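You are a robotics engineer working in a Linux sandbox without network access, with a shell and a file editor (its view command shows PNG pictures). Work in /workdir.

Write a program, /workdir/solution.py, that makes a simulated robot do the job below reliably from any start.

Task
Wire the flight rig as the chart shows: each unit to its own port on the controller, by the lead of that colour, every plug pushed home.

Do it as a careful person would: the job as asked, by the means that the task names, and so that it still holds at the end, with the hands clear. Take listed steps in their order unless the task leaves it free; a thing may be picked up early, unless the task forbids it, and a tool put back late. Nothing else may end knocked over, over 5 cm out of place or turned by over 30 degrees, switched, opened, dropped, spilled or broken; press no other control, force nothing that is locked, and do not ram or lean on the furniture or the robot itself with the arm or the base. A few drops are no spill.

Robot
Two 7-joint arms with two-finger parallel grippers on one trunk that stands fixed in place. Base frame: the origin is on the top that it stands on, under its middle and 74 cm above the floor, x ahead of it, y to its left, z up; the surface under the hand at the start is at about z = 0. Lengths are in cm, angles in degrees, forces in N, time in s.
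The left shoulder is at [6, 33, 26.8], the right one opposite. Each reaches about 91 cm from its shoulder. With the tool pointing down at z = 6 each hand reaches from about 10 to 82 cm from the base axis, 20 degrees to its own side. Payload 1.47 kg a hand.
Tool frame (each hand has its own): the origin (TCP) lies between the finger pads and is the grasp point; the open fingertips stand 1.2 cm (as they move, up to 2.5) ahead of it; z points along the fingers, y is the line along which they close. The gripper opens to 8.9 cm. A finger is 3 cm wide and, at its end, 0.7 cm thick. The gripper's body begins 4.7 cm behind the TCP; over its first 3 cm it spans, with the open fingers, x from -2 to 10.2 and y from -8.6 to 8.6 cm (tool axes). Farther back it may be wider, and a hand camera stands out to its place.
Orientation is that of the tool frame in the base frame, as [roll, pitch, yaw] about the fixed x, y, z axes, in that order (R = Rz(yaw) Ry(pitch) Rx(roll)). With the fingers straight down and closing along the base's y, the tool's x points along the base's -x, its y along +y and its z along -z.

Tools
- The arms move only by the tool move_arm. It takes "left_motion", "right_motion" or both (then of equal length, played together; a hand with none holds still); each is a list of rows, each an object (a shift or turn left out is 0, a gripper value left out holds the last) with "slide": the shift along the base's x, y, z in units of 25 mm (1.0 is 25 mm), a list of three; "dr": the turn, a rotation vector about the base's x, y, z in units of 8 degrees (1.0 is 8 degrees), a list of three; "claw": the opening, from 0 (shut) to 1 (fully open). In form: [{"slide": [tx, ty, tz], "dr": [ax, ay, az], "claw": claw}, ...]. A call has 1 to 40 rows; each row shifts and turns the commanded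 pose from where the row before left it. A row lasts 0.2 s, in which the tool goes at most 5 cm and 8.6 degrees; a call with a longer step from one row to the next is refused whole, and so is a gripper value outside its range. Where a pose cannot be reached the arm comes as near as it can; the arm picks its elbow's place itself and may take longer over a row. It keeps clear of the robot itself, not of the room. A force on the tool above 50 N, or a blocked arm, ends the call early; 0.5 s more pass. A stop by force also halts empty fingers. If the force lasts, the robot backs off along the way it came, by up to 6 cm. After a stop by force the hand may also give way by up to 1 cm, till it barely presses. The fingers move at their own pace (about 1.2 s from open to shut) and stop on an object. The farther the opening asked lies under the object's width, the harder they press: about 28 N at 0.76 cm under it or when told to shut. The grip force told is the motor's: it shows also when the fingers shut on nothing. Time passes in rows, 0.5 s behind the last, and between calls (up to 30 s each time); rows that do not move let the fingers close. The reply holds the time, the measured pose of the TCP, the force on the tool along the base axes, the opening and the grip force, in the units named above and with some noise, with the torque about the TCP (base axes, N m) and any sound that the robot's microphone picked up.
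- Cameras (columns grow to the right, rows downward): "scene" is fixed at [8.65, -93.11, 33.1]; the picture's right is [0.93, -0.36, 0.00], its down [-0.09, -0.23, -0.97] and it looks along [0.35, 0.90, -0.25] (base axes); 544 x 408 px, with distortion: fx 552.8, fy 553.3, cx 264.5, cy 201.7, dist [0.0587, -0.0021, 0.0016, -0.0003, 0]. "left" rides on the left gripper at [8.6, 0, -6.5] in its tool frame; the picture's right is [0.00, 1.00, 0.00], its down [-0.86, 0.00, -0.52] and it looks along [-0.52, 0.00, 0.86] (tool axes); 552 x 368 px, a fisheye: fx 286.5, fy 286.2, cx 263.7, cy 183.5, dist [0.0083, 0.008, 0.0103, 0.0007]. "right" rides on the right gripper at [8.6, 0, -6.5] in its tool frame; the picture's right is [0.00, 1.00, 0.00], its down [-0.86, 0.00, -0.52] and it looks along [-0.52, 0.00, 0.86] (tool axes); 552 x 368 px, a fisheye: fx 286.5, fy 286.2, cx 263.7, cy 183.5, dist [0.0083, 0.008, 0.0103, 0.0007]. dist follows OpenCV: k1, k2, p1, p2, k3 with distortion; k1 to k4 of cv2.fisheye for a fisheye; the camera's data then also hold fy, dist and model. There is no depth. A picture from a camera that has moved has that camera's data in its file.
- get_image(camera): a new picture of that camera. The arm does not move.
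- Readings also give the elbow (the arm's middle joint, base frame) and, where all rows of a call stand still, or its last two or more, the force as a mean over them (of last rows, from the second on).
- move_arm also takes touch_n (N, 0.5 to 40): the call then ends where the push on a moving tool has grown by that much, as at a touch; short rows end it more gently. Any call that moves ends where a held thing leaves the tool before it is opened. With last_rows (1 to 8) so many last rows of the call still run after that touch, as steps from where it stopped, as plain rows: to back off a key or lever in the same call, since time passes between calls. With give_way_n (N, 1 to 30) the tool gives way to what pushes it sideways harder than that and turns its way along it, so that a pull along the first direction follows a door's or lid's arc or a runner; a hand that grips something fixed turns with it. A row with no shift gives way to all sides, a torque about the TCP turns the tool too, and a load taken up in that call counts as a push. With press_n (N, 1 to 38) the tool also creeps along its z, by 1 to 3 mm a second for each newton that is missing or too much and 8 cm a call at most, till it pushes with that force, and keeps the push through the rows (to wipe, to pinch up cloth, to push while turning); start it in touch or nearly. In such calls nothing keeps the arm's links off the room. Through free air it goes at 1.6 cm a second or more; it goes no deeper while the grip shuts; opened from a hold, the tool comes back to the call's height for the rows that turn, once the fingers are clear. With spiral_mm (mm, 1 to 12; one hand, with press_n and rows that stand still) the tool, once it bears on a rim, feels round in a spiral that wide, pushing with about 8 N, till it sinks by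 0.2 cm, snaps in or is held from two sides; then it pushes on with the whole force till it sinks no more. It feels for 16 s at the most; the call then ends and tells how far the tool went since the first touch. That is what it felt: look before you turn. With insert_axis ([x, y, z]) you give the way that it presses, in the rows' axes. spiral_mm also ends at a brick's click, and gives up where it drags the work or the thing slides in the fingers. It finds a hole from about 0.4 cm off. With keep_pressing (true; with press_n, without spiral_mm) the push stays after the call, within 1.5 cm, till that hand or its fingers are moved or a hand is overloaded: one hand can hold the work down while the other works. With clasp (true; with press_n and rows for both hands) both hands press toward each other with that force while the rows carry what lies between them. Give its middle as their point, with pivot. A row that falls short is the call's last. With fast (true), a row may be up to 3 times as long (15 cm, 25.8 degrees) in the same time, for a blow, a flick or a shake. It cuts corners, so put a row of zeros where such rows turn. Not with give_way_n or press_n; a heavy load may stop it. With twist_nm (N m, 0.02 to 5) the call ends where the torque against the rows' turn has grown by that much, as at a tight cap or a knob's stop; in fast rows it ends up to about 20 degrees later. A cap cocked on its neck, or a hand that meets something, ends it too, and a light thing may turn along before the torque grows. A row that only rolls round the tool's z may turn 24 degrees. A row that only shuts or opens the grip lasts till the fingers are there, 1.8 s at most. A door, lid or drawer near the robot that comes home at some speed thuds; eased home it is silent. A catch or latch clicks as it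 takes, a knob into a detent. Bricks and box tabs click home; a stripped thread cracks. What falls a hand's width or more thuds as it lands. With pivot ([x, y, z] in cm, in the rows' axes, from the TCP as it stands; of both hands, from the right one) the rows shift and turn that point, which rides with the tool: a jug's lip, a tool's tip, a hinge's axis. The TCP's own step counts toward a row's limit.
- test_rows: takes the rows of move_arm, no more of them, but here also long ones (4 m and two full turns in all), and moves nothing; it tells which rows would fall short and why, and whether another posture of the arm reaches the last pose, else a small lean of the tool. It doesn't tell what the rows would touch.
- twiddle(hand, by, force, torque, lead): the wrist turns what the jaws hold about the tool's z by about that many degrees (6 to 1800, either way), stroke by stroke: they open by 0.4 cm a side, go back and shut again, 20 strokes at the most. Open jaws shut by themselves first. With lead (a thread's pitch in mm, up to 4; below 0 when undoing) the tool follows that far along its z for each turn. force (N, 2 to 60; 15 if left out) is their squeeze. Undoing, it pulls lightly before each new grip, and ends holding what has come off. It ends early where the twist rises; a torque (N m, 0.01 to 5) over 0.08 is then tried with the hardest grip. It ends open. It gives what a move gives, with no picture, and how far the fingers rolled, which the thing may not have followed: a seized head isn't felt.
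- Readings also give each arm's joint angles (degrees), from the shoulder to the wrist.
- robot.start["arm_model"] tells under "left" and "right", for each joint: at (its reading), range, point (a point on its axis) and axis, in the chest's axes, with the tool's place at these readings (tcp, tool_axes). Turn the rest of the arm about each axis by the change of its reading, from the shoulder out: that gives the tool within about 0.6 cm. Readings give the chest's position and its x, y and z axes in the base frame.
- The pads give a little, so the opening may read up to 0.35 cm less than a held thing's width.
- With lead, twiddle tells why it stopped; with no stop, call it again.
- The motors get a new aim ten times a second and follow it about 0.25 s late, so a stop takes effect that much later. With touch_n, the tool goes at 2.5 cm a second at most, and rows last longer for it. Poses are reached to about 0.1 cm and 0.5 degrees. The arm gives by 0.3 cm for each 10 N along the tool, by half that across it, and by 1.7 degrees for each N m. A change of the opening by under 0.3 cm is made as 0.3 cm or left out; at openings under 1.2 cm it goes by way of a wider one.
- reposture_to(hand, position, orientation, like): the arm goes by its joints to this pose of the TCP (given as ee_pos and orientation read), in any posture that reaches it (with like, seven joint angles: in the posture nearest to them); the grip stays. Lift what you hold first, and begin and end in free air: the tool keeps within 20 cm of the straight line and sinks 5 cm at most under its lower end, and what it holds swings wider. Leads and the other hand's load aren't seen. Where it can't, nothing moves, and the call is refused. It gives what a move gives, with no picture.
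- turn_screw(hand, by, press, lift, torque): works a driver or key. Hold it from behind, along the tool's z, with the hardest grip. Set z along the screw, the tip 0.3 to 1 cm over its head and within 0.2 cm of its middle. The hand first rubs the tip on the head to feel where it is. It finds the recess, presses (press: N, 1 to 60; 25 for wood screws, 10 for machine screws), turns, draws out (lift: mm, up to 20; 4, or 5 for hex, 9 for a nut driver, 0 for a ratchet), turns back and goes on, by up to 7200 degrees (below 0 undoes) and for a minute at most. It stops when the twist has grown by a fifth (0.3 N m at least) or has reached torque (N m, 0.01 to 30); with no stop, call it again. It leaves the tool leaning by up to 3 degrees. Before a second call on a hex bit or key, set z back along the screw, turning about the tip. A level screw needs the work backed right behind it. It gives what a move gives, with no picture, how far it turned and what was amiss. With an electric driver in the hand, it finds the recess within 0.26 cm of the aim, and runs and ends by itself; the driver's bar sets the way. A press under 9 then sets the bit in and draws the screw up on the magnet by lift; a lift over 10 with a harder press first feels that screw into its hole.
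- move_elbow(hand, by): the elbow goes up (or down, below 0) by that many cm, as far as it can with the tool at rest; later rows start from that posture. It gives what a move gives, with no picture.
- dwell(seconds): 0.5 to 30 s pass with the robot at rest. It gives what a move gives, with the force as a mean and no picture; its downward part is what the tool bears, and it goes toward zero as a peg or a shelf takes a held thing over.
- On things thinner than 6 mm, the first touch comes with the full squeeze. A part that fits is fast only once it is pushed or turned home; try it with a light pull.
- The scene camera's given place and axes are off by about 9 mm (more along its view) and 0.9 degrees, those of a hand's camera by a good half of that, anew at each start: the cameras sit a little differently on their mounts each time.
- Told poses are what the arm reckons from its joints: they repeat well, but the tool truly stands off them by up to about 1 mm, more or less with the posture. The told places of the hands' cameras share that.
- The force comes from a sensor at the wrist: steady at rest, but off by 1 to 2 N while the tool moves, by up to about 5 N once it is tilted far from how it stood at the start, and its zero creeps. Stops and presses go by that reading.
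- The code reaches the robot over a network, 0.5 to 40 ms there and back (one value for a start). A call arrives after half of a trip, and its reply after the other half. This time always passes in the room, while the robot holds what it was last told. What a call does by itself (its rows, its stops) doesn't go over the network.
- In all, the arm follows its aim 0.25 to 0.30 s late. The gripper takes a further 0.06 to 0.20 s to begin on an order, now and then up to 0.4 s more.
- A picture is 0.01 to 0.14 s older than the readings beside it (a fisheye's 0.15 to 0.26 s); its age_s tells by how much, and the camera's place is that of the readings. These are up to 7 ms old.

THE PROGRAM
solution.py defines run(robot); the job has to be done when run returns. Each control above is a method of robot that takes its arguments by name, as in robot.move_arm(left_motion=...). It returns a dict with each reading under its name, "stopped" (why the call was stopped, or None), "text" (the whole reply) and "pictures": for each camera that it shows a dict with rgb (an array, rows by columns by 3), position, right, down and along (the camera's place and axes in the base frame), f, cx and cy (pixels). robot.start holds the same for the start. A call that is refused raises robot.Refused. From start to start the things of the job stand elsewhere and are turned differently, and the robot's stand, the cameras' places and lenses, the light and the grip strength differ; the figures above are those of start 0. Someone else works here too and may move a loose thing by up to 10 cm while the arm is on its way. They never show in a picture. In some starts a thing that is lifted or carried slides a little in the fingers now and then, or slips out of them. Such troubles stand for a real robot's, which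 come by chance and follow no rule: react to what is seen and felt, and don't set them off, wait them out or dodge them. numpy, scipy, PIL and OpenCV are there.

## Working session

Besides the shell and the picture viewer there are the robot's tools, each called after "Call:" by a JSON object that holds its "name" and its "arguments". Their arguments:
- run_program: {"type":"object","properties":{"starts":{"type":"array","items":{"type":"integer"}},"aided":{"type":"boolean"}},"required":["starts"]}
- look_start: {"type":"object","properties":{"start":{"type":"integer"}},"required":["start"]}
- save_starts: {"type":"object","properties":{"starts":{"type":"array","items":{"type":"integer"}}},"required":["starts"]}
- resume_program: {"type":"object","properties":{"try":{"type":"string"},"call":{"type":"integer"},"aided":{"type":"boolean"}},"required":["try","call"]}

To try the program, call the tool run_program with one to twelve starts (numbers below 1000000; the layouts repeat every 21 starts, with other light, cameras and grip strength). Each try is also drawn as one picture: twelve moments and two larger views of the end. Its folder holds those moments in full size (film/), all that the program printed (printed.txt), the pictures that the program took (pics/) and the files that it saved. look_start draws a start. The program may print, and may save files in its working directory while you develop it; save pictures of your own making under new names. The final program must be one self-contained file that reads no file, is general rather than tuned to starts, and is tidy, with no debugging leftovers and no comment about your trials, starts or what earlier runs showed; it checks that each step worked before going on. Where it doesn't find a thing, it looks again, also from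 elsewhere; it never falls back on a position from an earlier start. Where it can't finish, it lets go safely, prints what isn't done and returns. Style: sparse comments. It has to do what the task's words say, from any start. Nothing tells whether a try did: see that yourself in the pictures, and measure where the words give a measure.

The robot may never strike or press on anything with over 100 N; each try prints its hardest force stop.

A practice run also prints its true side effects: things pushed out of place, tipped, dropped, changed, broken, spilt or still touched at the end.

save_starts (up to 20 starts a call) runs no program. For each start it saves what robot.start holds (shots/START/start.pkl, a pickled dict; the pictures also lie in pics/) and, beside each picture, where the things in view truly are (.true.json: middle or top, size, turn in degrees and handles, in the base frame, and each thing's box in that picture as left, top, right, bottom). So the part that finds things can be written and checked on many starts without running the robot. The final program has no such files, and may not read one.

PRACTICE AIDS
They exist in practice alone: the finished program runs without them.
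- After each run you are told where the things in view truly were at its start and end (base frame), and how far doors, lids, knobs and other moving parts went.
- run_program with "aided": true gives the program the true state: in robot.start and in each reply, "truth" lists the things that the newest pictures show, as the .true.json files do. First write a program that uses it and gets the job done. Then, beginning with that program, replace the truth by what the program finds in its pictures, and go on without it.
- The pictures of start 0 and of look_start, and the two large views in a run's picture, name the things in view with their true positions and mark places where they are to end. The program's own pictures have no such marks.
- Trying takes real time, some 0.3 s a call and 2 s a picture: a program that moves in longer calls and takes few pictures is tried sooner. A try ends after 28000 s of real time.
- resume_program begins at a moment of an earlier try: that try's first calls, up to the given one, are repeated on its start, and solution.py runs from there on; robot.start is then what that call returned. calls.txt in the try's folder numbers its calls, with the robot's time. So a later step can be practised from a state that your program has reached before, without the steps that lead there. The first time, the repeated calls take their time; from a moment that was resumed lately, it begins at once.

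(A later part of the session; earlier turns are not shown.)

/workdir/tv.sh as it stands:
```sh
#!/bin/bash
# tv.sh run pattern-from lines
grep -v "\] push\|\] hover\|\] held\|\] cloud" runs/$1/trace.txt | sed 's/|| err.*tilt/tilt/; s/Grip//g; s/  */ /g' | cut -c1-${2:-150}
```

Call:
{"name": "run_program", "arguments": {"starts": [1,8,14,16,19,20,6,9], "aided": true}}

```text
start 1: the program ran to its end; ended at 919 s after 602 calls; force stops 0; side effects: none; picture: runs/015_start1/film.png
truly, at the start (base frame, cm): red rig lead middle [28.2, 40.1, 0.2]; red plug middle [40.9, 37.4, 0.7], turned -127.0 degrees; red plug middle [34.2, 28.6, 0.7], turned -127.0 degrees; yellow rig lead middle [18.5, 10.5, 0.2]; yellow plug middle [29.9, 17.4, 0.7], turned -82.0 degrees; yellow plug middle [30.8, 6.6, 0.7], turned -83.0 degrees; blue rig lead middle [38.2, 4.5, 0.5]; blue plug middle [39.3, -6.7, 0.6], turned -102.0 degrees; blue plug middle [41.6, 4.0, 0.6], turned -102.0 degrees; green rig lead middle [18.7, -1.8, 0.2]; green plug middle [28.3, -11.3, 0.7], turned -118.0 degrees; green plug middle [31.0, -1.3, 0.7], turned -115.0 degrees; orange rig lead middle [28.0, -25.3, 0.2]; orange plug middle [40.1, -30.4, 0.7], turned -88.0 degrees; orange plug middle [39.7, -19.4, 0.7], turned -88.0 degrees; wiring chart middle [66.2, -5.9, 13.3], turned -93.0 degrees
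truly, at the end (base frame, cm): red rig lead middle [31.5, 17.5, 2.2]; red plug middle [42.6, 26.5, 4.5], turned -90.0 degrees; red plug middle [42.6, 8.8, 4.5], turned -90.0 degrees; yellow rig lead middle [31.2, 10.9, 2.1]; yellow plug middle [42.9, 16.5, 4.5], turned -90.0 degrees; yellow plug middle [42.8, 5.0, 4.5], turned -90.0 degrees; blue rig lead middle [39.5, -1.9, 3.0]; blue plug middle [42.6, -13.6, 4.5], turned -90.0 degrees; blue plug middle [42.6, 1.2, 4.5], turned -90.0 degrees; green rig lead middle [31.7, -12.5, 2.1]; green plug middle [42.8, -22.0, 4.5], turned -90.0 degrees; green plug middle [42.8, -2.6, 4.5], turned -90.0 degrees; orange rig lead middle [32.4, -18.5, 2.1]; orange plug middle [42.8, -30.5, 4.5], turned -90.0 degrees; orange plug middle [42.8, -6.5, 4.5], turned -89.0 degrees; wiring chart middle [66.2, -5.9, 13.3], turned -93.0 degrees
All ten plugs are home.

asides 2, pops 0, tugs 0, slides 1, home 10, setbacks 0, calls 602, pics 114, cpu 40, wall 900

start 8: the program ran to its end; ended at 870 s after 566 calls; force stops 0; side effects: none; picture: runs/015_start8/film.png
truly, at the start (base frame, cm): red rig lead middle [28.7, 19.0, 0.3]; red plug middle [39.2, 26.4, 0.7], turned -80.0 degrees; red plug middle [41.2, 15.6, 0.7], turned -80.0 degrees; yellow rig lead middle [17.5, 15.4, 0.2]; yellow plug middle [30.5, 17.3, 0.7], turned -106.0 degrees; yellow plug middle [27.4, 6.8, 0.7], turned -106.0 degrees; blue rig lead middle [28.1, 0.0, 0.2]; blue plug middle [39.9, -4.6, 0.6], turned -88.0 degrees; blue plug middle [39.6, 6.3, 0.6], turned -88.0 degrees; green rig lead middle [20.0, -18.1, 0.2]; green plug middle [32.1, -23.1, 0.7], turned -88.0 degrees; green plug middle [31.7, -12.2, 0.7], turned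 -88.0 degrees; orange rig lead middle [27.2, -28.3, 0.2]; orange plug middle [37.4, -35.1, 0.7], turned -106.0 degrees; orange plug middle [40.4, -24.5, 0.7], turned -106.0 degrees; wiring chart middle [66.2, 4.1, 13.3], turned -94.0 degrees
truly, at the end (base frame, cm): red rig lead middle [31.5, 17.5, 2.3]; red plug middle [42.6, 26.5, 4.5], turned -90.0 degrees; red plug middle [42.6, 8.8, 4.5], turned -90.0 degrees; yellow rig lead middle [31.3, 11.6, 2.1]; yellow plug middle [42.9, 16.5, 4.5], turned -90.0 degrees; yellow plug middle [42.8, 5.0, 4.5], turned -90.0 degrees; blue rig lead middle [31.4, -6.9, 2.2]; blue plug middle [42.6, -13.5, 4.5], turned -90.0 degrees; blue plug middle [42.6, 1.2, 4.5], turned -90.0 degrees; green rig lead middle [31.7, -11.9, 2.1]; green plug middle [42.8, -22.0, 4.5], turned -90.0 degrees; green plug middle [42.8, -2.6, 4.5], turned -90.0 degrees; orange rig lead middle [32.4, -19.2, 2.3]; orange plug middle [42.8, -30.5, 4.4], turned -90.0 degrees; orange plug middle [42.8, -6.4, 4.5], turned -90.0 degrees
All ten plugs are home.

asides 1, pops 0, tugs 0, slides 0, home 10, setbacks 0, calls 566, pics 107, cpu 35, wall 830

start 14: the program ran to its end; ended at 877 s after 585 calls; force stops 0; side effects: none; picture: runs/015_start14/film.png
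truly, at the start (base frame, cm): red rig lead middle [20.2, 17.0, 0.3]; red plug middle [30.6, 24.5, 0.7], turned -77.0 degrees; red plug middle [32.8, 14.0, 0.7], turned -82.0 degrees; yellow rig lead middle [17.9, 7.6, 0.3]; yellow plug middle [30.3, 9.1, 0.7], turned -108.0 degrees; yellow plug middle [28.2, -1.1, 0.7], turned -107.0 degrees; blue rig lead middle [28.7, -5.2, 0.5]; blue plug middle [40.8, -8.6, 0.6], turned -82.0 degrees; blue plug middle [39.2, 2.3, 0.6], turned -82.0 degrees; green rig lead middle [19.2, -19.0, 0.2]; green plug middle [32.0, -21.7, 0.7], turned -75.0 degrees; green plug middle [29.5, -10.9, 0.7], turned -77.0 degrees; orange rig lead middle [26.6, -24.9, 0.3]; orange plug middle [38.1, -31.5, 0.7], turned -95.0 degrees; orange plug middle [38.8, -20.5, 0.7], turned -93.0 degrees; wiring chart middle [64.3, -2.0, 13.3], turned -89.0 degrees
truly, at the end (base frame, cm): red rig lead middle [31.5, 17.5, 2.2]; red plug middle [42.6, 26.5, 4.5], turned -90.0 degrees; red plug middle [42.6, 8.8, 4.5], turned -90.0 degrees; yellow rig lead middle [31.3, 10.1, 2.1]; yellow plug middle [42.9, 16.5, 4.5], turned -90.0 degrees; yellow plug middle [42.8, 5.0, 4.5], turned -90.0 degrees; blue rig lead middle [32.0, -4.2, 2.2]; blue plug middle [42.6, -13.5, 4.5], turned -90.0 degrees; blue plug middle [42.6, 1.2, 4.5], turned -90.0 degrees; green rig lead middle [31.7, -12.3, 2.1]; green plug middle [42.8, -22.0, 4.5], turned -90.0 degrees; green plug middle [42.8, -2.6, 4.5], turned -90.0 degrees; orange rig lead middle [32.3, -18.4, 2.4]; orange plug middle [42.8, -30.5, 4.5], turned -90.0 degrees; orange plug middle [42.8, -6.4, 4.5], turned -90.0 degrees; wiring chart middle [64.3, -2.0, 13.3], turned -89.0 degrees
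All ten plugs are home.

asides 1, pops 0, tugs 0, slides 3, home 10, setbacks 0, calls 585, pics 110, cpu 38, wall 882

start 16: the program ran to its end; ended at 978 s after 644 calls; force stops 0; side effects: none; picture: runs/015_start16/film.png
truly, at the start (base frame, cm): red rig lead middle [27.5, 34.1, 0.2]; red plug middle [39.4, 39.1, 0.7], turned -93.0 degrees; red plug middle [38.9, 28.1, 0.7], turned -93.0 degrees; yellow rig lead middle [17.5, 7.0, 0.3]; yellow plug middle [30.0, 11.3, 0.7], turned -96.0 degrees; yellow plug middle [28.7, -0.1, 0.7], turned -97.0 degrees; blue rig lead middle [28.4, 6.9, 0.2]; blue plug middle [40.6, 2.4, 0.6], turned -85.0 degrees; blue plug middle [39.6, 13.4, 0.6], turned -85.0 degrees; green rig lead middle [17.8, -10.3, 0.2]; green plug middle [30.1, -14.7, 0.7], turned -85.0 degrees; green plug middle [29.2, -3.7, 0.7], turned -85.0 degrees; orange rig lead middle [25.9, -23.0, 0.2]; orange plug middle [34.2, -33.1, 0.7], turned -116.0 degrees; orange plug middle [39.0, -23.2, 0.7], turned -116.0 degrees; wiring chart middle [65.3, -2.4, 13.3], turned -96.0 degrees
truly, at the end (base frame, cm): red rig lead middle [31.6, 17.5, 2.1]; red plug middle [42.6, 26.5, 4.5], turned -90.0 degrees; red plug middle [42.6, 8.8, 4.5], turned -90.0 degrees; yellow rig lead middle [31.3, 9.1, 2.7]; yellow plug middle [42.8, 16.5, 4.5], turned -90.0 degrees; yellow plug middle [42.9, 5.0, 4.5], turned -90.0 degrees; blue rig lead middle [31.5, -4.3, 3.0]; blue plug middle [42.6, -13.5, 4.5], turned -90.0 degrees; blue plug middle [42.6, 1.2, 4.5], turned -90.0 degrees; green rig lead middle [31.7, -12.7, 2.1]; green plug middle [42.8, -22.0, 4.5], turned -90.0 degrees; green plug middle [42.8, -2.6, 4.5], turned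 -90.0 degrees; orange rig lead middle [32.3, -18.4, 2.4]; orange plug middle [42.8, -30.5, 4.5], turned -90.0 degrees; orange plug middle [42.8, -6.4, 4.5], turned -90.0 degrees
All ten plugs are home.
the yellow plug isn't where it was
asides 1, pops 0, tugs 1, slides 3, home 10, setbacks 2, calls 644, pics 121, cpu 42, wall 1010

start 19: the program ran to its end; ended at 872 s after 575 calls; force stops 0; side effects: none; picture: runs/015_start19/film.png
truly, at the start (base frame, cm): red rig lead middle [23.5, 29.3, 0.3]; red plug middle [36.1, 26.9, 0.7], turned -124.0 degrees; red plug middle [29.8, 17.8, 0.7], turned -126.0 degrees; yellow rig lead middle [25.2, 17.4, 0.2]; yellow plug middle [38.0, 20.0, 0.7], turned -105.0 degrees; yellow plug middle [35.4, 9.3, 0.7], turned -104.0 degrees; blue rig lead middle [28.6, -1.9, 0.3]; blue plug middle [40.6, -7.1, 0.6], turned -92.0 degrees; blue plug middle [40.1, 3.5, 0.6], turned -84.0 degrees; green rig lead middle [26.6, -13.2, 0.2]; green plug middle [35.9, -22.5, 0.7], turned -114.0 degrees; green plug middle [39.3, -13.3, 0.7], turned -111.0 degrees; orange rig lead middle [26.6, -36.3, 0.2]; orange plug middle [37.2, -43.9, 0.7], turned -101.0 degrees; orange plug middle [39.3, -33.1, 0.7], turned -101.0 degrees; wiring chart middle [64.4, 0.4, 13.3], turned -93.0 degrees
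truly, at the end (base frame, cm): red rig lead middle [31.5, 17.8, 2.2]; red plug middle [42.6, 26.5, 4.5], turned -90.0 degrees; red plug middle [42.6, 8.8, 4.5], turned -90.0 degrees; yellow rig lead middle [31.2, 10.3, 2.1]; yellow plug middle [42.9, 16.5, 4.5], turned -90.0 degrees; yellow plug middle [42.9, 5.0, 4.5], turned -90.0 degrees; blue rig lead middle [31.3, -6.1, 2.1]; blue plug middle [42.6, -13.5, 4.4], turned -90.0 degrees; blue plug middle [42.6, 1.2, 4.5], turned -90.0 degrees; green rig lead middle [31.7, -12.2, 2.2]; green plug middle [42.8, -22.0, 4.5], turned -90.0 degrees; green plug middle [42.8, -2.6, 4.5], turned -90.0 degrees; orange rig lead middle [32.3, -18.4, 2.3]; orange plug middle [42.8, -30.5, 4.5], turned -90.0 degrees; orange plug middle [42.8, -6.4, 4.4], turned -90.0 degrees
All ten plugs are home.

asides 1, pops 0, tugs 0, slides 2, home 10, setbacks 0, calls 575, pics 110, cpu 36, wall 827

start 20: the program ran to its end; ended at 869 s after 574 calls; force stops 0; side effects: none; picture: runs/015_start20/film.png
truly, at the start (base frame, cm): red rig lead middle [33.0, 41.2, 0.2]; red plug middle [45.7, 38.4, 0.7], turned -127.0 degrees; red plug middle [39.0, 29.7, 0.7], turned -127.0 degrees; yellow rig lead middle [23.2, 11.5, 0.3]; yellow plug middle [33.7, 19.3, 0.7], turned -77.0 degrees; yellow plug middle [36.1, 8.6, 0.7], turned -80.0 degrees; blue rig lead middle [25.6, 5.8, 0.2]; blue plug middle [38.0, 2.4, 0.6], turned -80.0 degrees; blue plug middle [36.1, 13.3, 0.6], turned -80.0 degrees; green rig lead middle [16.4, -17.3, 0.2]; green plug middle [28.1, -23.2, 0.7], turned -92.0 degrees; green plug middle [28.5, -12.2, 0.7], turned -92.0 degrees; orange rig lead middle [24.6, -36.7, 0.2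]; orange plug middle [34.4, -45.4, 0.7], turned -107.0 degrees; orange plug middle [37.6, -34.9, 0.7], turned -107.0 degrees; wiring chart middle [64.5, -7.5, 13.3], turned -93.0 degrees
truly, at the end (base frame, cm): red rig lead middle [31.5, 17.5, 2.2]; red plug middle [42.6, 26.5, 4.5], turned -90.0 degrees; red plug middle [42.6, 8.8, 4.5], turned -90.0 degrees; yellow rig lead middle [31.4, 9.5, 2.1]; yellow plug middle [42.9, 16.5, 4.5], turned -90.0 degrees; yellow plug middle [42.9, 5.0, 4.5], turned -90.0 degrees; blue rig lead middle [31.8, -4.0, 2.3]; blue plug middle [42.6, -13.5, 4.5], turned -90.0 degrees; blue plug middle [42.6, 1.2, 4.5], turned -90.0 degrees; green rig lead middle [31.7, -12.4, 2.1]; green plug middle [42.8, -22.0, 4.5], turned -90.0 degrees; green plug middle [42.8, -2.6, 4.5], turned -90.0 degrees; orange rig lead middle [32.3, -18.4, 2.5]; orange plug middle [42.8, -30.5, 4.5], turned -90.0 degrees; orange plug middle [42.8, -6.4, 4.5], turned -90.0 degrees; wiring chart middle [64.5, -7.5, 13.3], turned -93.0 degrees
All ten plugs are home.

asides 0, pops 0, tugs 1, slides 1, home 10, setbacks 1, calls 574, pics 109, cpu 34, wall 853

start 6: the program ran to its end; ended at 1034 s after 702 calls; force stops 0; side effects: none; picture: runs/015_start6/film.png
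truly, at the start (base frame, cm): red rig lead middle [14.8, 15.4, 0.2]; red plug middle [22.7, 25.7, 0.7], turned -63.0 degrees; red plug middle [27.7, 15.9, 0.7], turned -63.0 degrees; yellow rig lead middle [26.0, 7.0, 0.2]; yellow plug middle [36.5, 14.9, 0.7], turned -78.0 degrees; yellow plug middle [38.8, 4.2, 0.7], turned -78.0 degrees; blue rig lead middle [28.0, -5.9, 0.4]; blue plug middle [39.1, -12.4, 0.6], turned -93.0 degrees; blue plug middle [39.7, -1.4, 0.6], turned -93.0 degrees; green rig lead middle [17.4, -4.9, 0.2]; green plug middle [28.8, -11.4, 0.7], turned -95.0 degrees; green plug middle [29.8, -0.5, 0.7], turned -95.0 degrees; orange rig lead middle [24.4, -23.7, 0.2]; orange plug middle [36.5, -28.8, 0.7], turned -88.0 degrees; orange plug middle [36.1, -17.8, 0.7], turned -88.0 degrees; wiring chart middle [65.7, -3.0, 13.3], turned -90.0 degrees
truly, at the end (base frame, cm): red rig lead middle [31.5, 17.9, 2.2]; red plug middle [42.6, 26.5, 4.5], turned -90.0 degrees; red plug middle [42.6, 8.8, 4.5], turned -90.0 degrees; yellow rig lead middle [31.2, 10.8, 2.1]; yellow plug middle [42.8, 16.5, 4.5], turned -90.0 degrees; yellow plug middle [42.9, 5.0, 4.5], turned -90.0 degrees; blue rig lead middle [31.5, -6.2, 2.3]; blue plug middle [42.6, -13.5, 4.5], turned -91.0 degrees; blue plug middle [42.6, 1.2, 4.5], turned -90.0 degrees; green rig lead middle [31.7, -11.7, 2.2]; green plug middle [42.8, -22.0, 4.5], turned -90.0 degrees; green plug middle [42.8, -2.6, 4.5], turned -90.0 degrees; orange rig lead middle [32.4, -18.5, 2.3]; orange plug middle [42.8, -30.5, 4.5], turned -90.0 degrees; orange plug middle [42.8, -6.4, 4.5], turned -90.0 degrees
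All ten plugs are home.
the fingers missed the green lead | the green plug was pushed away
asides 0, pops 0, tugs 3, slides 3, home 10, setbacks 5, calls 702, pics 138, cpu 47, wall 1008

start 9: the program ran to its end; ended at 927 s after 615 calls; force stops 0; side effects: none; picture: runs/015_start9/film.png
truly, at the start (base frame, cm): red rig lead middle [25.3, 29.9, 0.2]; red plug middle [36.2, 36.9, 0.7], turned -82.0 degrees; red plug middle [37.7, 26.0, 0.7], turned -82.0 degrees; yellow rig lead middle [17.3, 9.2, 0.3]; yellow plug middle [30.4, 10.1, 0.7], turned -111.0 degrees; yellow plug middle [26.5, -0.1, 0.7], turned -112.0 degrees; blue rig lead middle [22.1, -5.0, 0.3]; blue plug middle [35.1, -5.2, 0.6], turned -67.0 degrees; blue plug middle [30.5, 4.8, 0.6], turned -65.0 degrees; green rig lead middle [19.6, -16.0, 0.3]; green plug middle [31.6, -21.8, 0.7], turned -91.0 degrees; green plug middle [31.4, -10.9, 0.7], turned -95.0 degrees; orange rig lead middle [28.4, -34.1, 0.2]; orange plug middle [36.7, -44.3, 0.7], turned -116.0 degrees; orange plug middle [41.5, -34.4, 0.7], turned -116.0 degrees; wiring chart middle [66.7, -12.3, 13.3], turned -91.0 degrees
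truly, at the end (base frame, cm): red rig lead middle [31.5, 17.5, 2.2]; red plug middle [42.6, 26.5, 4.5], turned -90.0 degrees; red plug middle [42.6, 8.8, 4.5], turned -90.0 degrees; yellow rig lead middle [31.2, 10.6, 2.1]; yellow plug middle [42.8, 16.5, 4.5], turned -90.0 degrees; yellow plug middle [42.8, 5.0, 4.5], turned -90.0 degrees; blue rig lead middle [31.3, -6.4, 2.2]; blue plug middle [42.6, -13.5, 4.5], turned -90.0 degrees; blue plug middle [42.6, 1.2, 4.5], turned -90.0 degrees; green rig lead middle [31.7, -12.1, 2.1]; green plug middle [42.7, -22.0, 4.5], turned -90.0 degrees; green plug middle [42.8, -2.6, 4.5], turned -90.0 degrees; orange rig lead middle [32.3, -18.3, 2.4]; orange plug middle [42.8, -30.5, 4.5], turned -90.0 degrees; orange plug middle [42.8, -6.4, 4.5], turned -90.0 degrees; wiring chart middle [66.7, -12.3, 13.3], turned -91.0 degrees
All ten plugs are home.

asides 1, pops 0, tugs 1, slides 4, home 10, setbacks 1, calls 615, pics 118, cpu 39, wall 885
```

View /workdir/runs/015_start6/film.png

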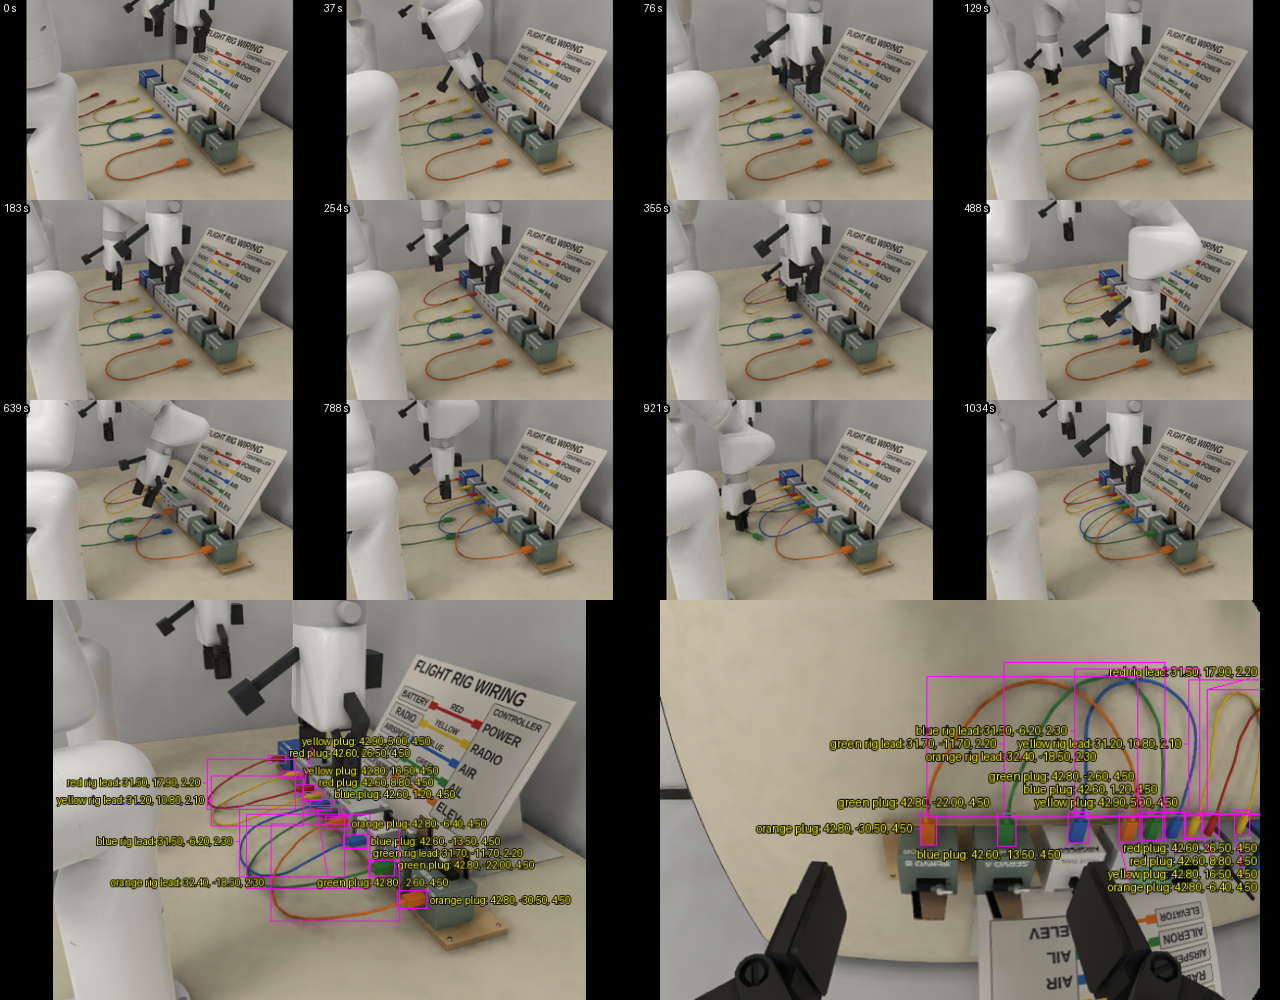

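```bash
cd /workdir && cp -r src src_v3 && ./tv.sh 015_start6 150 | grep -v "\] seat\|\] grip" | head -70; echo; ./tv.sh 015_start16 150 | grep -v "\] seat\|\] grip" | head -60
```

```text
[c53 p18] rig [43.98 1.17 4.52] -0.00 [ 25.29 15.28 7.59 3.79 -0. -3.8 -7.6 -14.68 -23.16 -31.65] 0.30 100
[c56 p19] chart ['red', 'yellow', 'blue', 'green', 'orange']
[c63 p22] order ['battery', 'POWER', 'receiver', 'RADIO', 'aileron', 'AIR', 'airspeed', 'AIL', 'ELEV', 'elevator'] [0. 0.04 0. 0. 0.3 0. 0. 1. 0. 0. ]
[c79 p26] survey red [22.66 25.68 0.66] 27.24 1.41 0.00 0.89 tilt 90
[c79 p26] plan battery ([22.22 25.45 2.66] 27 2.3) ([22.22 25.45 2.66] 27 2.3) 0.00 
[c115 p30] order ['POWER', 'receiver', 'RADIO', 'aileron', 'AIR', 'airspeed', 'AIL', 'ELEV', 'elevator'] [0.26 0. 0. 0.3 0. 0. 1. 0. 0. ]
[c126 p34] survey red [28.96 14.87 0.65] -26.43 0.87 -0.00 0.91 tilt 90
[c126 p34] plan POWER ([26.27 16.2 2.66] -26 2.3) ([28.51 15.09 2.66] -26 2.3) 0.00 
[c138 p36] slid [-0.03 0.02 0. ] -0.02 0.94 tilt 90
[c165 p38] order ['receiver', 'RADIO', 'aileron', 'AIR', 'airspeed', 'AIL', 'ELEV', 'elevator'] [0. 0. 0.3 0. 0. 1. 0. 0. ]
[c176 p42] survey yellow [36.83 14.9 0.64] 18.96 0.50 -0.00 0.89 tilt 90
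[c176 p42] plan receiver ([36.36 14.74 2.66] 19 2.3) ([36.36 14.74 2.66] 19 2.3) 0.00 
[c214 p46] order ['RADIO', 'aileron', 'AIR', 'airspeed', 'AIL', 'ELEV', 'elevator'] [0. 0.3 0. 0. 1. 0. 0. ]
[c225 p50] survey yellow [38.7 4.02 0.68] 11.33 0.43 0.00 0.90 tilt 90
[c225 p50] plan RADIO ([38.22 3.93 2.66] 11 2.3) ([38.22 3.93 2.66] 11 2.3) 0.00 
[c262 p53] order ['aileron', 'AIR', 'airspeed', 'AIL', 'ELEV', 'elevator'] [0.3 0. 0. 1. 0. 0. ]
[c274 p57] survey green [ 28.61 -11.48 0.58] -6.29 1.23 -7.41 0.88 tilt 90
[c274 p57] plan aileron None None 
[c274 p57] tug ([ 19.88 -10.58 2.61] -6 1.3) ([ 19.88 -10.58 2.61] -6 1.3) [-1.99 0.2 -0. ]
[c282 p58] tug width 0.23
[c289 p59] order ['aileron', 'AIR', 'airspeed', 'AIL', 'ELEV', 'elevator'] [0.3 0. 0. 1. 0. 0. ]
[c300 p63] survey green [ 26.57 -11.23 0.67] -4.04 0.87 -5.41 0.85 tilt 90
[c300 p63] plan aileron None None 
[c300 p63] tug ([ 20.8 -10.73 2.61] -6 1.3) ([ 20.8 -10.73 2.61] -6 1.3) [-2.45 5.48 -0. ]
[c307 p64] STOP stopped in row 13 (right hand): the force on the tool changed by as much as was asked; the (array([ 20.85, -10.72, 2.9 ]), [0.2, -0.3,
[c308 p64] tug width 0.00
[c308 p64] setback the fingers missed the green lead
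[c313 p65] order ['elevator', 'aileron', 'AIR', 'airspeed', 'AIL', 'ELEV'] [0. 0.3 0. 0. 1. 0. ]
[c324 p69] survey orange [ 36.36 -28.71 0.62] 2.40 0.55 -1.35 0.90 tilt 90
[c324 p69] plan elevator ([ 35.86 -28.73 2.66] 2 2.6) ([ 35.86 -28.73 2.66] 2 2.6) 0.00 
[c363 p73] order ['ELEV', 'aileron', 'AIR', 'airspeed', 'AIL'] [0. 0.89 0. 0. 1. ]
[c374 p77] survey orange [ 35.92 -17.73 0.62] 2.50 0.23 -0.78 0.90 tilt 90
[c374 p77] plan ELEV ([ 35.42 -17.75 2.66] 3 2.6) ([ 35.42 -17.75 2.66] 3 2.6) 0.00 
[c409 p80] order ['AIR', 'airspeed', 'AIL', 'aileron'] [0. 0. 1. 1.49]
[c420 p84] survey green [29.64 -0.37 0.51] -3.27 -1.95 13.14 0.88 tilt 90
[c420 p84] plan AIL None None ASIDE
[c423 p85] order ['AIR', 'airspeed', 'AIL', 'aileron'] [0. 0. 1. 1.57]
[c434 p89] survey green [ 26.63 -11.49 0.61] -2.52 2.54 -6.50 0.85 tilt 90
[c434 p89] plan aileron None None ASIDE
[c437 p90] order ['AIR', 'airspeed', 'AIL', 'aileron'] [0. 0. 1. 1.55]
[c448 p94] survey blue [39.77 -1.4 0.54] -3.62 -0.14 -2.50 0.89 tilt 90
[c448 p94] plan AIR ([39.27 -1.37 2.66] -4 2.7) ([39.27 -1.37 2.66] -4 2.7) 0.00 
[c484 p98] order ['airspeed', 'AIL', 'aileron'] [0. 1. 1.61]
[c495 p102] survey blue [ 38.94 -12.47 0.5 ] -0.20 0.03 -2.94 0.88 tilt 90
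[c495 p102] plan airspeed ([ 38.43 -12.47 2.66] -0 2.7) ([ 38.43 -12.47 2.66] -0 2.7) 0.00 
[c529 p105] order ['AIL', 'aileron'] [1. 1.61]
[c540 p109] survey green [29.57 -0.42 0.62] -5.08 1.45 0.28 0.83 tilt 90
[c540 p109] plan AIL ([32.06 -0.64 2.66] -5 2.6) ([29.07 -0.38 2.66] -5 2.6) 0.00 
[c552 p111] slid [0.04 0.04 0. ] 0.44 0.89 tilt 90
[c581 p114] order ['aileron'] [1.69]
[c592 p118] survey green [ 27.3 -11.1 0.64] -7.07 0.88 0.62 0.82 tilt 90
[c592 p118] plan aileron ([ 23.92 -10.69 2.66] -7 2.6) ([ 26.41 -10.99 2.66] -7 2.6) 4.22 
[c599 p119] STOP stopped in row 14 (right hand): the force on the tool changed by as much as was asked; the (array([ 24.02, -10.65, 2.9 ]), [0.2, -0.4
[c602 p119] STOP stopped in row 2 (right hand): the force on the tool changed by as much as was asked; the (array([ 26.37, -10.99, 2.91]), [-0.6, 0.3,
[c603 p120] slid [ 1.26 -0.56 0. ] -11.72 0.36 tilt 92
[c604 p120] setback the green plug was pushed away
[c609 p121] order ['aileron'] [1.88]
[c620 p125] survey green [ 27.46 -12.03 0.56] -44.55 -0.55 9.69 0.88 tilt 92
[c620 p125] plan aileron None None 
[c620 p125] tug ([23.51 -7.79 2.61] -51 1.3) ([23.51 -7.79 2.61] -51 1.3) [-3.74 4.69 -0. ]
[c628 p126] tug width 0.23
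[c635 p127] order ['aileron'] [0.75]
[c650 p131] survey green [23.4 -9.47 0.62] -63.35 0.09 -0.43 0.83 tilt 90
[c650 p131] plan aileron ([23.17 -9.01 2.66] -63 2.6) ([23.17 -9.01 2.66] -63 2.6) 0.00 

[c56 p18] rig [44. 1.06 4.51] -0.00 [ 25.3 15.29 7.6 3.79 -0.01 -3.8 -7.59 -14.68 -23.18 -31.68] 0.24 103
[c59 p19] chart ['red', 'yellow', 'blue', 'green', 'orange']
[c66 p22] order ['airspeed', 'ELEV', 'aileron', 'AIR', 'RADIO', 'receiver', 'POWER', 'battery', 'AIL', 'elevator'] [0. 0. 0. 0. 1. 0. 0. 0. 0.37 0. ]
[c77 p26] survey yellow [28.56 -0.2 0.63] -7.02 0.44 0.00 0.90 tilt 90
[c77 p26] plan RADIO ([31.23 -0.53 2.97] -7 2.3) ([28.26 -0.16 2.97] -7 2.3) 0.00 ASIDE
[c90 p28] slid [-0.05 0.02 0. ] -0.14 0.93 tilt 90
[c91 p28] aside [ 6. -3. 0.]
[c99 p29] order ['ELEV', 'aileron', 'airspeed', 'AIR', 'RADIO', 'receiver', 'POWER', 'battery', 'AIL', 'elevator'] [0. 0. 0. 0. 0. 0. 0. 0. 0.68 0. ]
[c110 p33] survey orange [ 38.9 -23.21 0.62] -25.72 1.33 -0.25 0.90 tilt 90
[c110 p33] plan ELEV ([ 38.43 -23. 2.66] -26 2.6) ([ 38.43 -23. 2.66] -26 2.6) 0.00 
[c146 p37] order ['aileron', 'elevator', 'airspeed', 'AIR', 'RADIO', 'receiver', 'POWER', 'battery', 'AIL'] [0. 0. 0. 0. 0. 0. 0. 0. 0.75]
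[c157 p41] survey green [ 30.05 -14.75 0.63] 6.18 1.63 8.78 0.82 tilt 90
[c157 p41] plan aileron ([ 29.54 -14.81 2.66] 6 2.6) ([ 29.54 -14.81 2.66] 6 2.6) 0.00 
[c195 p45] order ['elevator', 'airspeed', 'AIR', 'receiver', 'RADIO', 'AIL', 'POWER', 'battery'] [0. 0. 0. 0. 0. 0.33 0. 0. ]
[c206 p49] survey orange [ 34.41 -32.63 0.56] -54.24 -0.73 3.88 0.90 tilt 90
[c206 p49] plan elevator ([ 34.91 -31.66 3.99] -55 0.0) ([ 34.09 -32.23 2.66] -55 2.6) 0.00 
[c219 p51] slid [-0. -0.01 0. ] -0.41 0.92 tilt 90
[c248 p53] order ['airspeed', 'AIR', 'RADIO', 'AIL', 'receiver', 'POWER', 'battery'] [0. 0. 0. 0.33 0. 0. 0. ]
[c262 p57] survey blue [40.58 2.31 0.55] 6.26 -0.68 4.13 0.90 tilt 90
[c262 p57] plan airspeed ([40.08 2.26 2.66] 6 2.7) ([40.08 2.26 2.66] 6 2.7) 0.00 
[c296 p61] order ['AIR', 'receiver', 'RADIO', 'AIL', 'POWER', 'battery'] [0. 0. 0.02 0.11 0. 0. ]
[c307 p65] survey blue [39.71 13.14 0.6 ] 26.53 0.34 0.33 0.89 tilt 90
[c307 p65] plan AIR ([38.91 12.74 2.66] 27 2.7) ([38.91 12.74 2.66] 27 2.7) 0.00 
[c339 p68] order ['receiver', 'RADIO', 'AIL', 'POWER', 'battery'] [0. 0.05 0.08 0. 0. ]
[c350 p72] survey yellow [32.68 7.15 -3.05] 18.20 -63.29 0.00 0.00 tilt 86
[c350 p72] setback the yellow plug isn't where it was
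[c354 p73] order ['POWER', 'receiver', 'RADIO', 'AIL', 'battery'] [0. 1. 0.04 0.1 0. ]
[c365 p77] survey red [38.94 27.97 0.64] -2.65 0.78 -0.00 0.91 tilt 90
[c365 p77] plan POWER ([38.44 27.99 2.66] -3 2.3) ([38.44 27.99 2.66] -3 2.3) 0.00 
[c402 p81] order ['battery', 'receiver', 'RADIO', 'AIL'] [0. 1. 0.04 0.1 ]
[c413 p85] survey red [39.43 38.23 0.68] 49.65 -0.08 0.00 0.89 tilt 90
[c413 p85] plan battery ([39.25 38. 2.66] 50 2.3) ([39.25 38. 2.66] 50 2.3) 0.00 
[c445 p88] order ['receiver', 'RADIO', 'AIL'] [1. 0.04 0.1 ]
[c456 p92] survey yellow [32.5 -0.21 0.8 ] -20.97 -3.45 -0.00 0.90 tilt 86
[c456 p92] plan receiver None None 
[c456 p92] tug ([25.82 2.61 2.61] -29 1.3) ([25.82 2.61 2.61] -29 1.3) [-5.23 2.95 -0. ]
[c465 p93] tug width 0.27
[c473 p94] order ['receiver', 'RADIO', 'AIL'] [0.23 0.09 0.1 ]
[c485 p98] survey yellow [26.8 1.89 1.09] -37.01 3.71 0.00 0.90 tilt 92
[c485 p98] plan receiver ([25.76 2.67 3.02] -37 2.3) ([25.76 2.67 3.02] -37 2.3) 3.08 
[c528 p102] order ['RADIO', 'AIL'] [0.18 0.09]
[c539 p106] survey yellow [34.52 -2.77 0.67] -28.26 1.19 0.00 0.91 tilt 90
[c539 p106] plan RADIO ([34.08 -2.53 2.66] -28 2.3) ([34.08 -2.53 2.66] -28 2.3) 0.00 
[c578 p109] order ['AIL'] [0.07]
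[c590 p113] survey green [28.99 -4.59 0.64] 41.76 0.20 -2.14 0.85 tilt 90
[c590 p113] plan AIL ([29.35 -4.25 2.66] 42 2.6) ([28.61 -4.92 2.66] 42 2.6) 0.00 
[c602 p115] slid [0.02 0.04 0. ] 0.43 0.91 tilt 90
```

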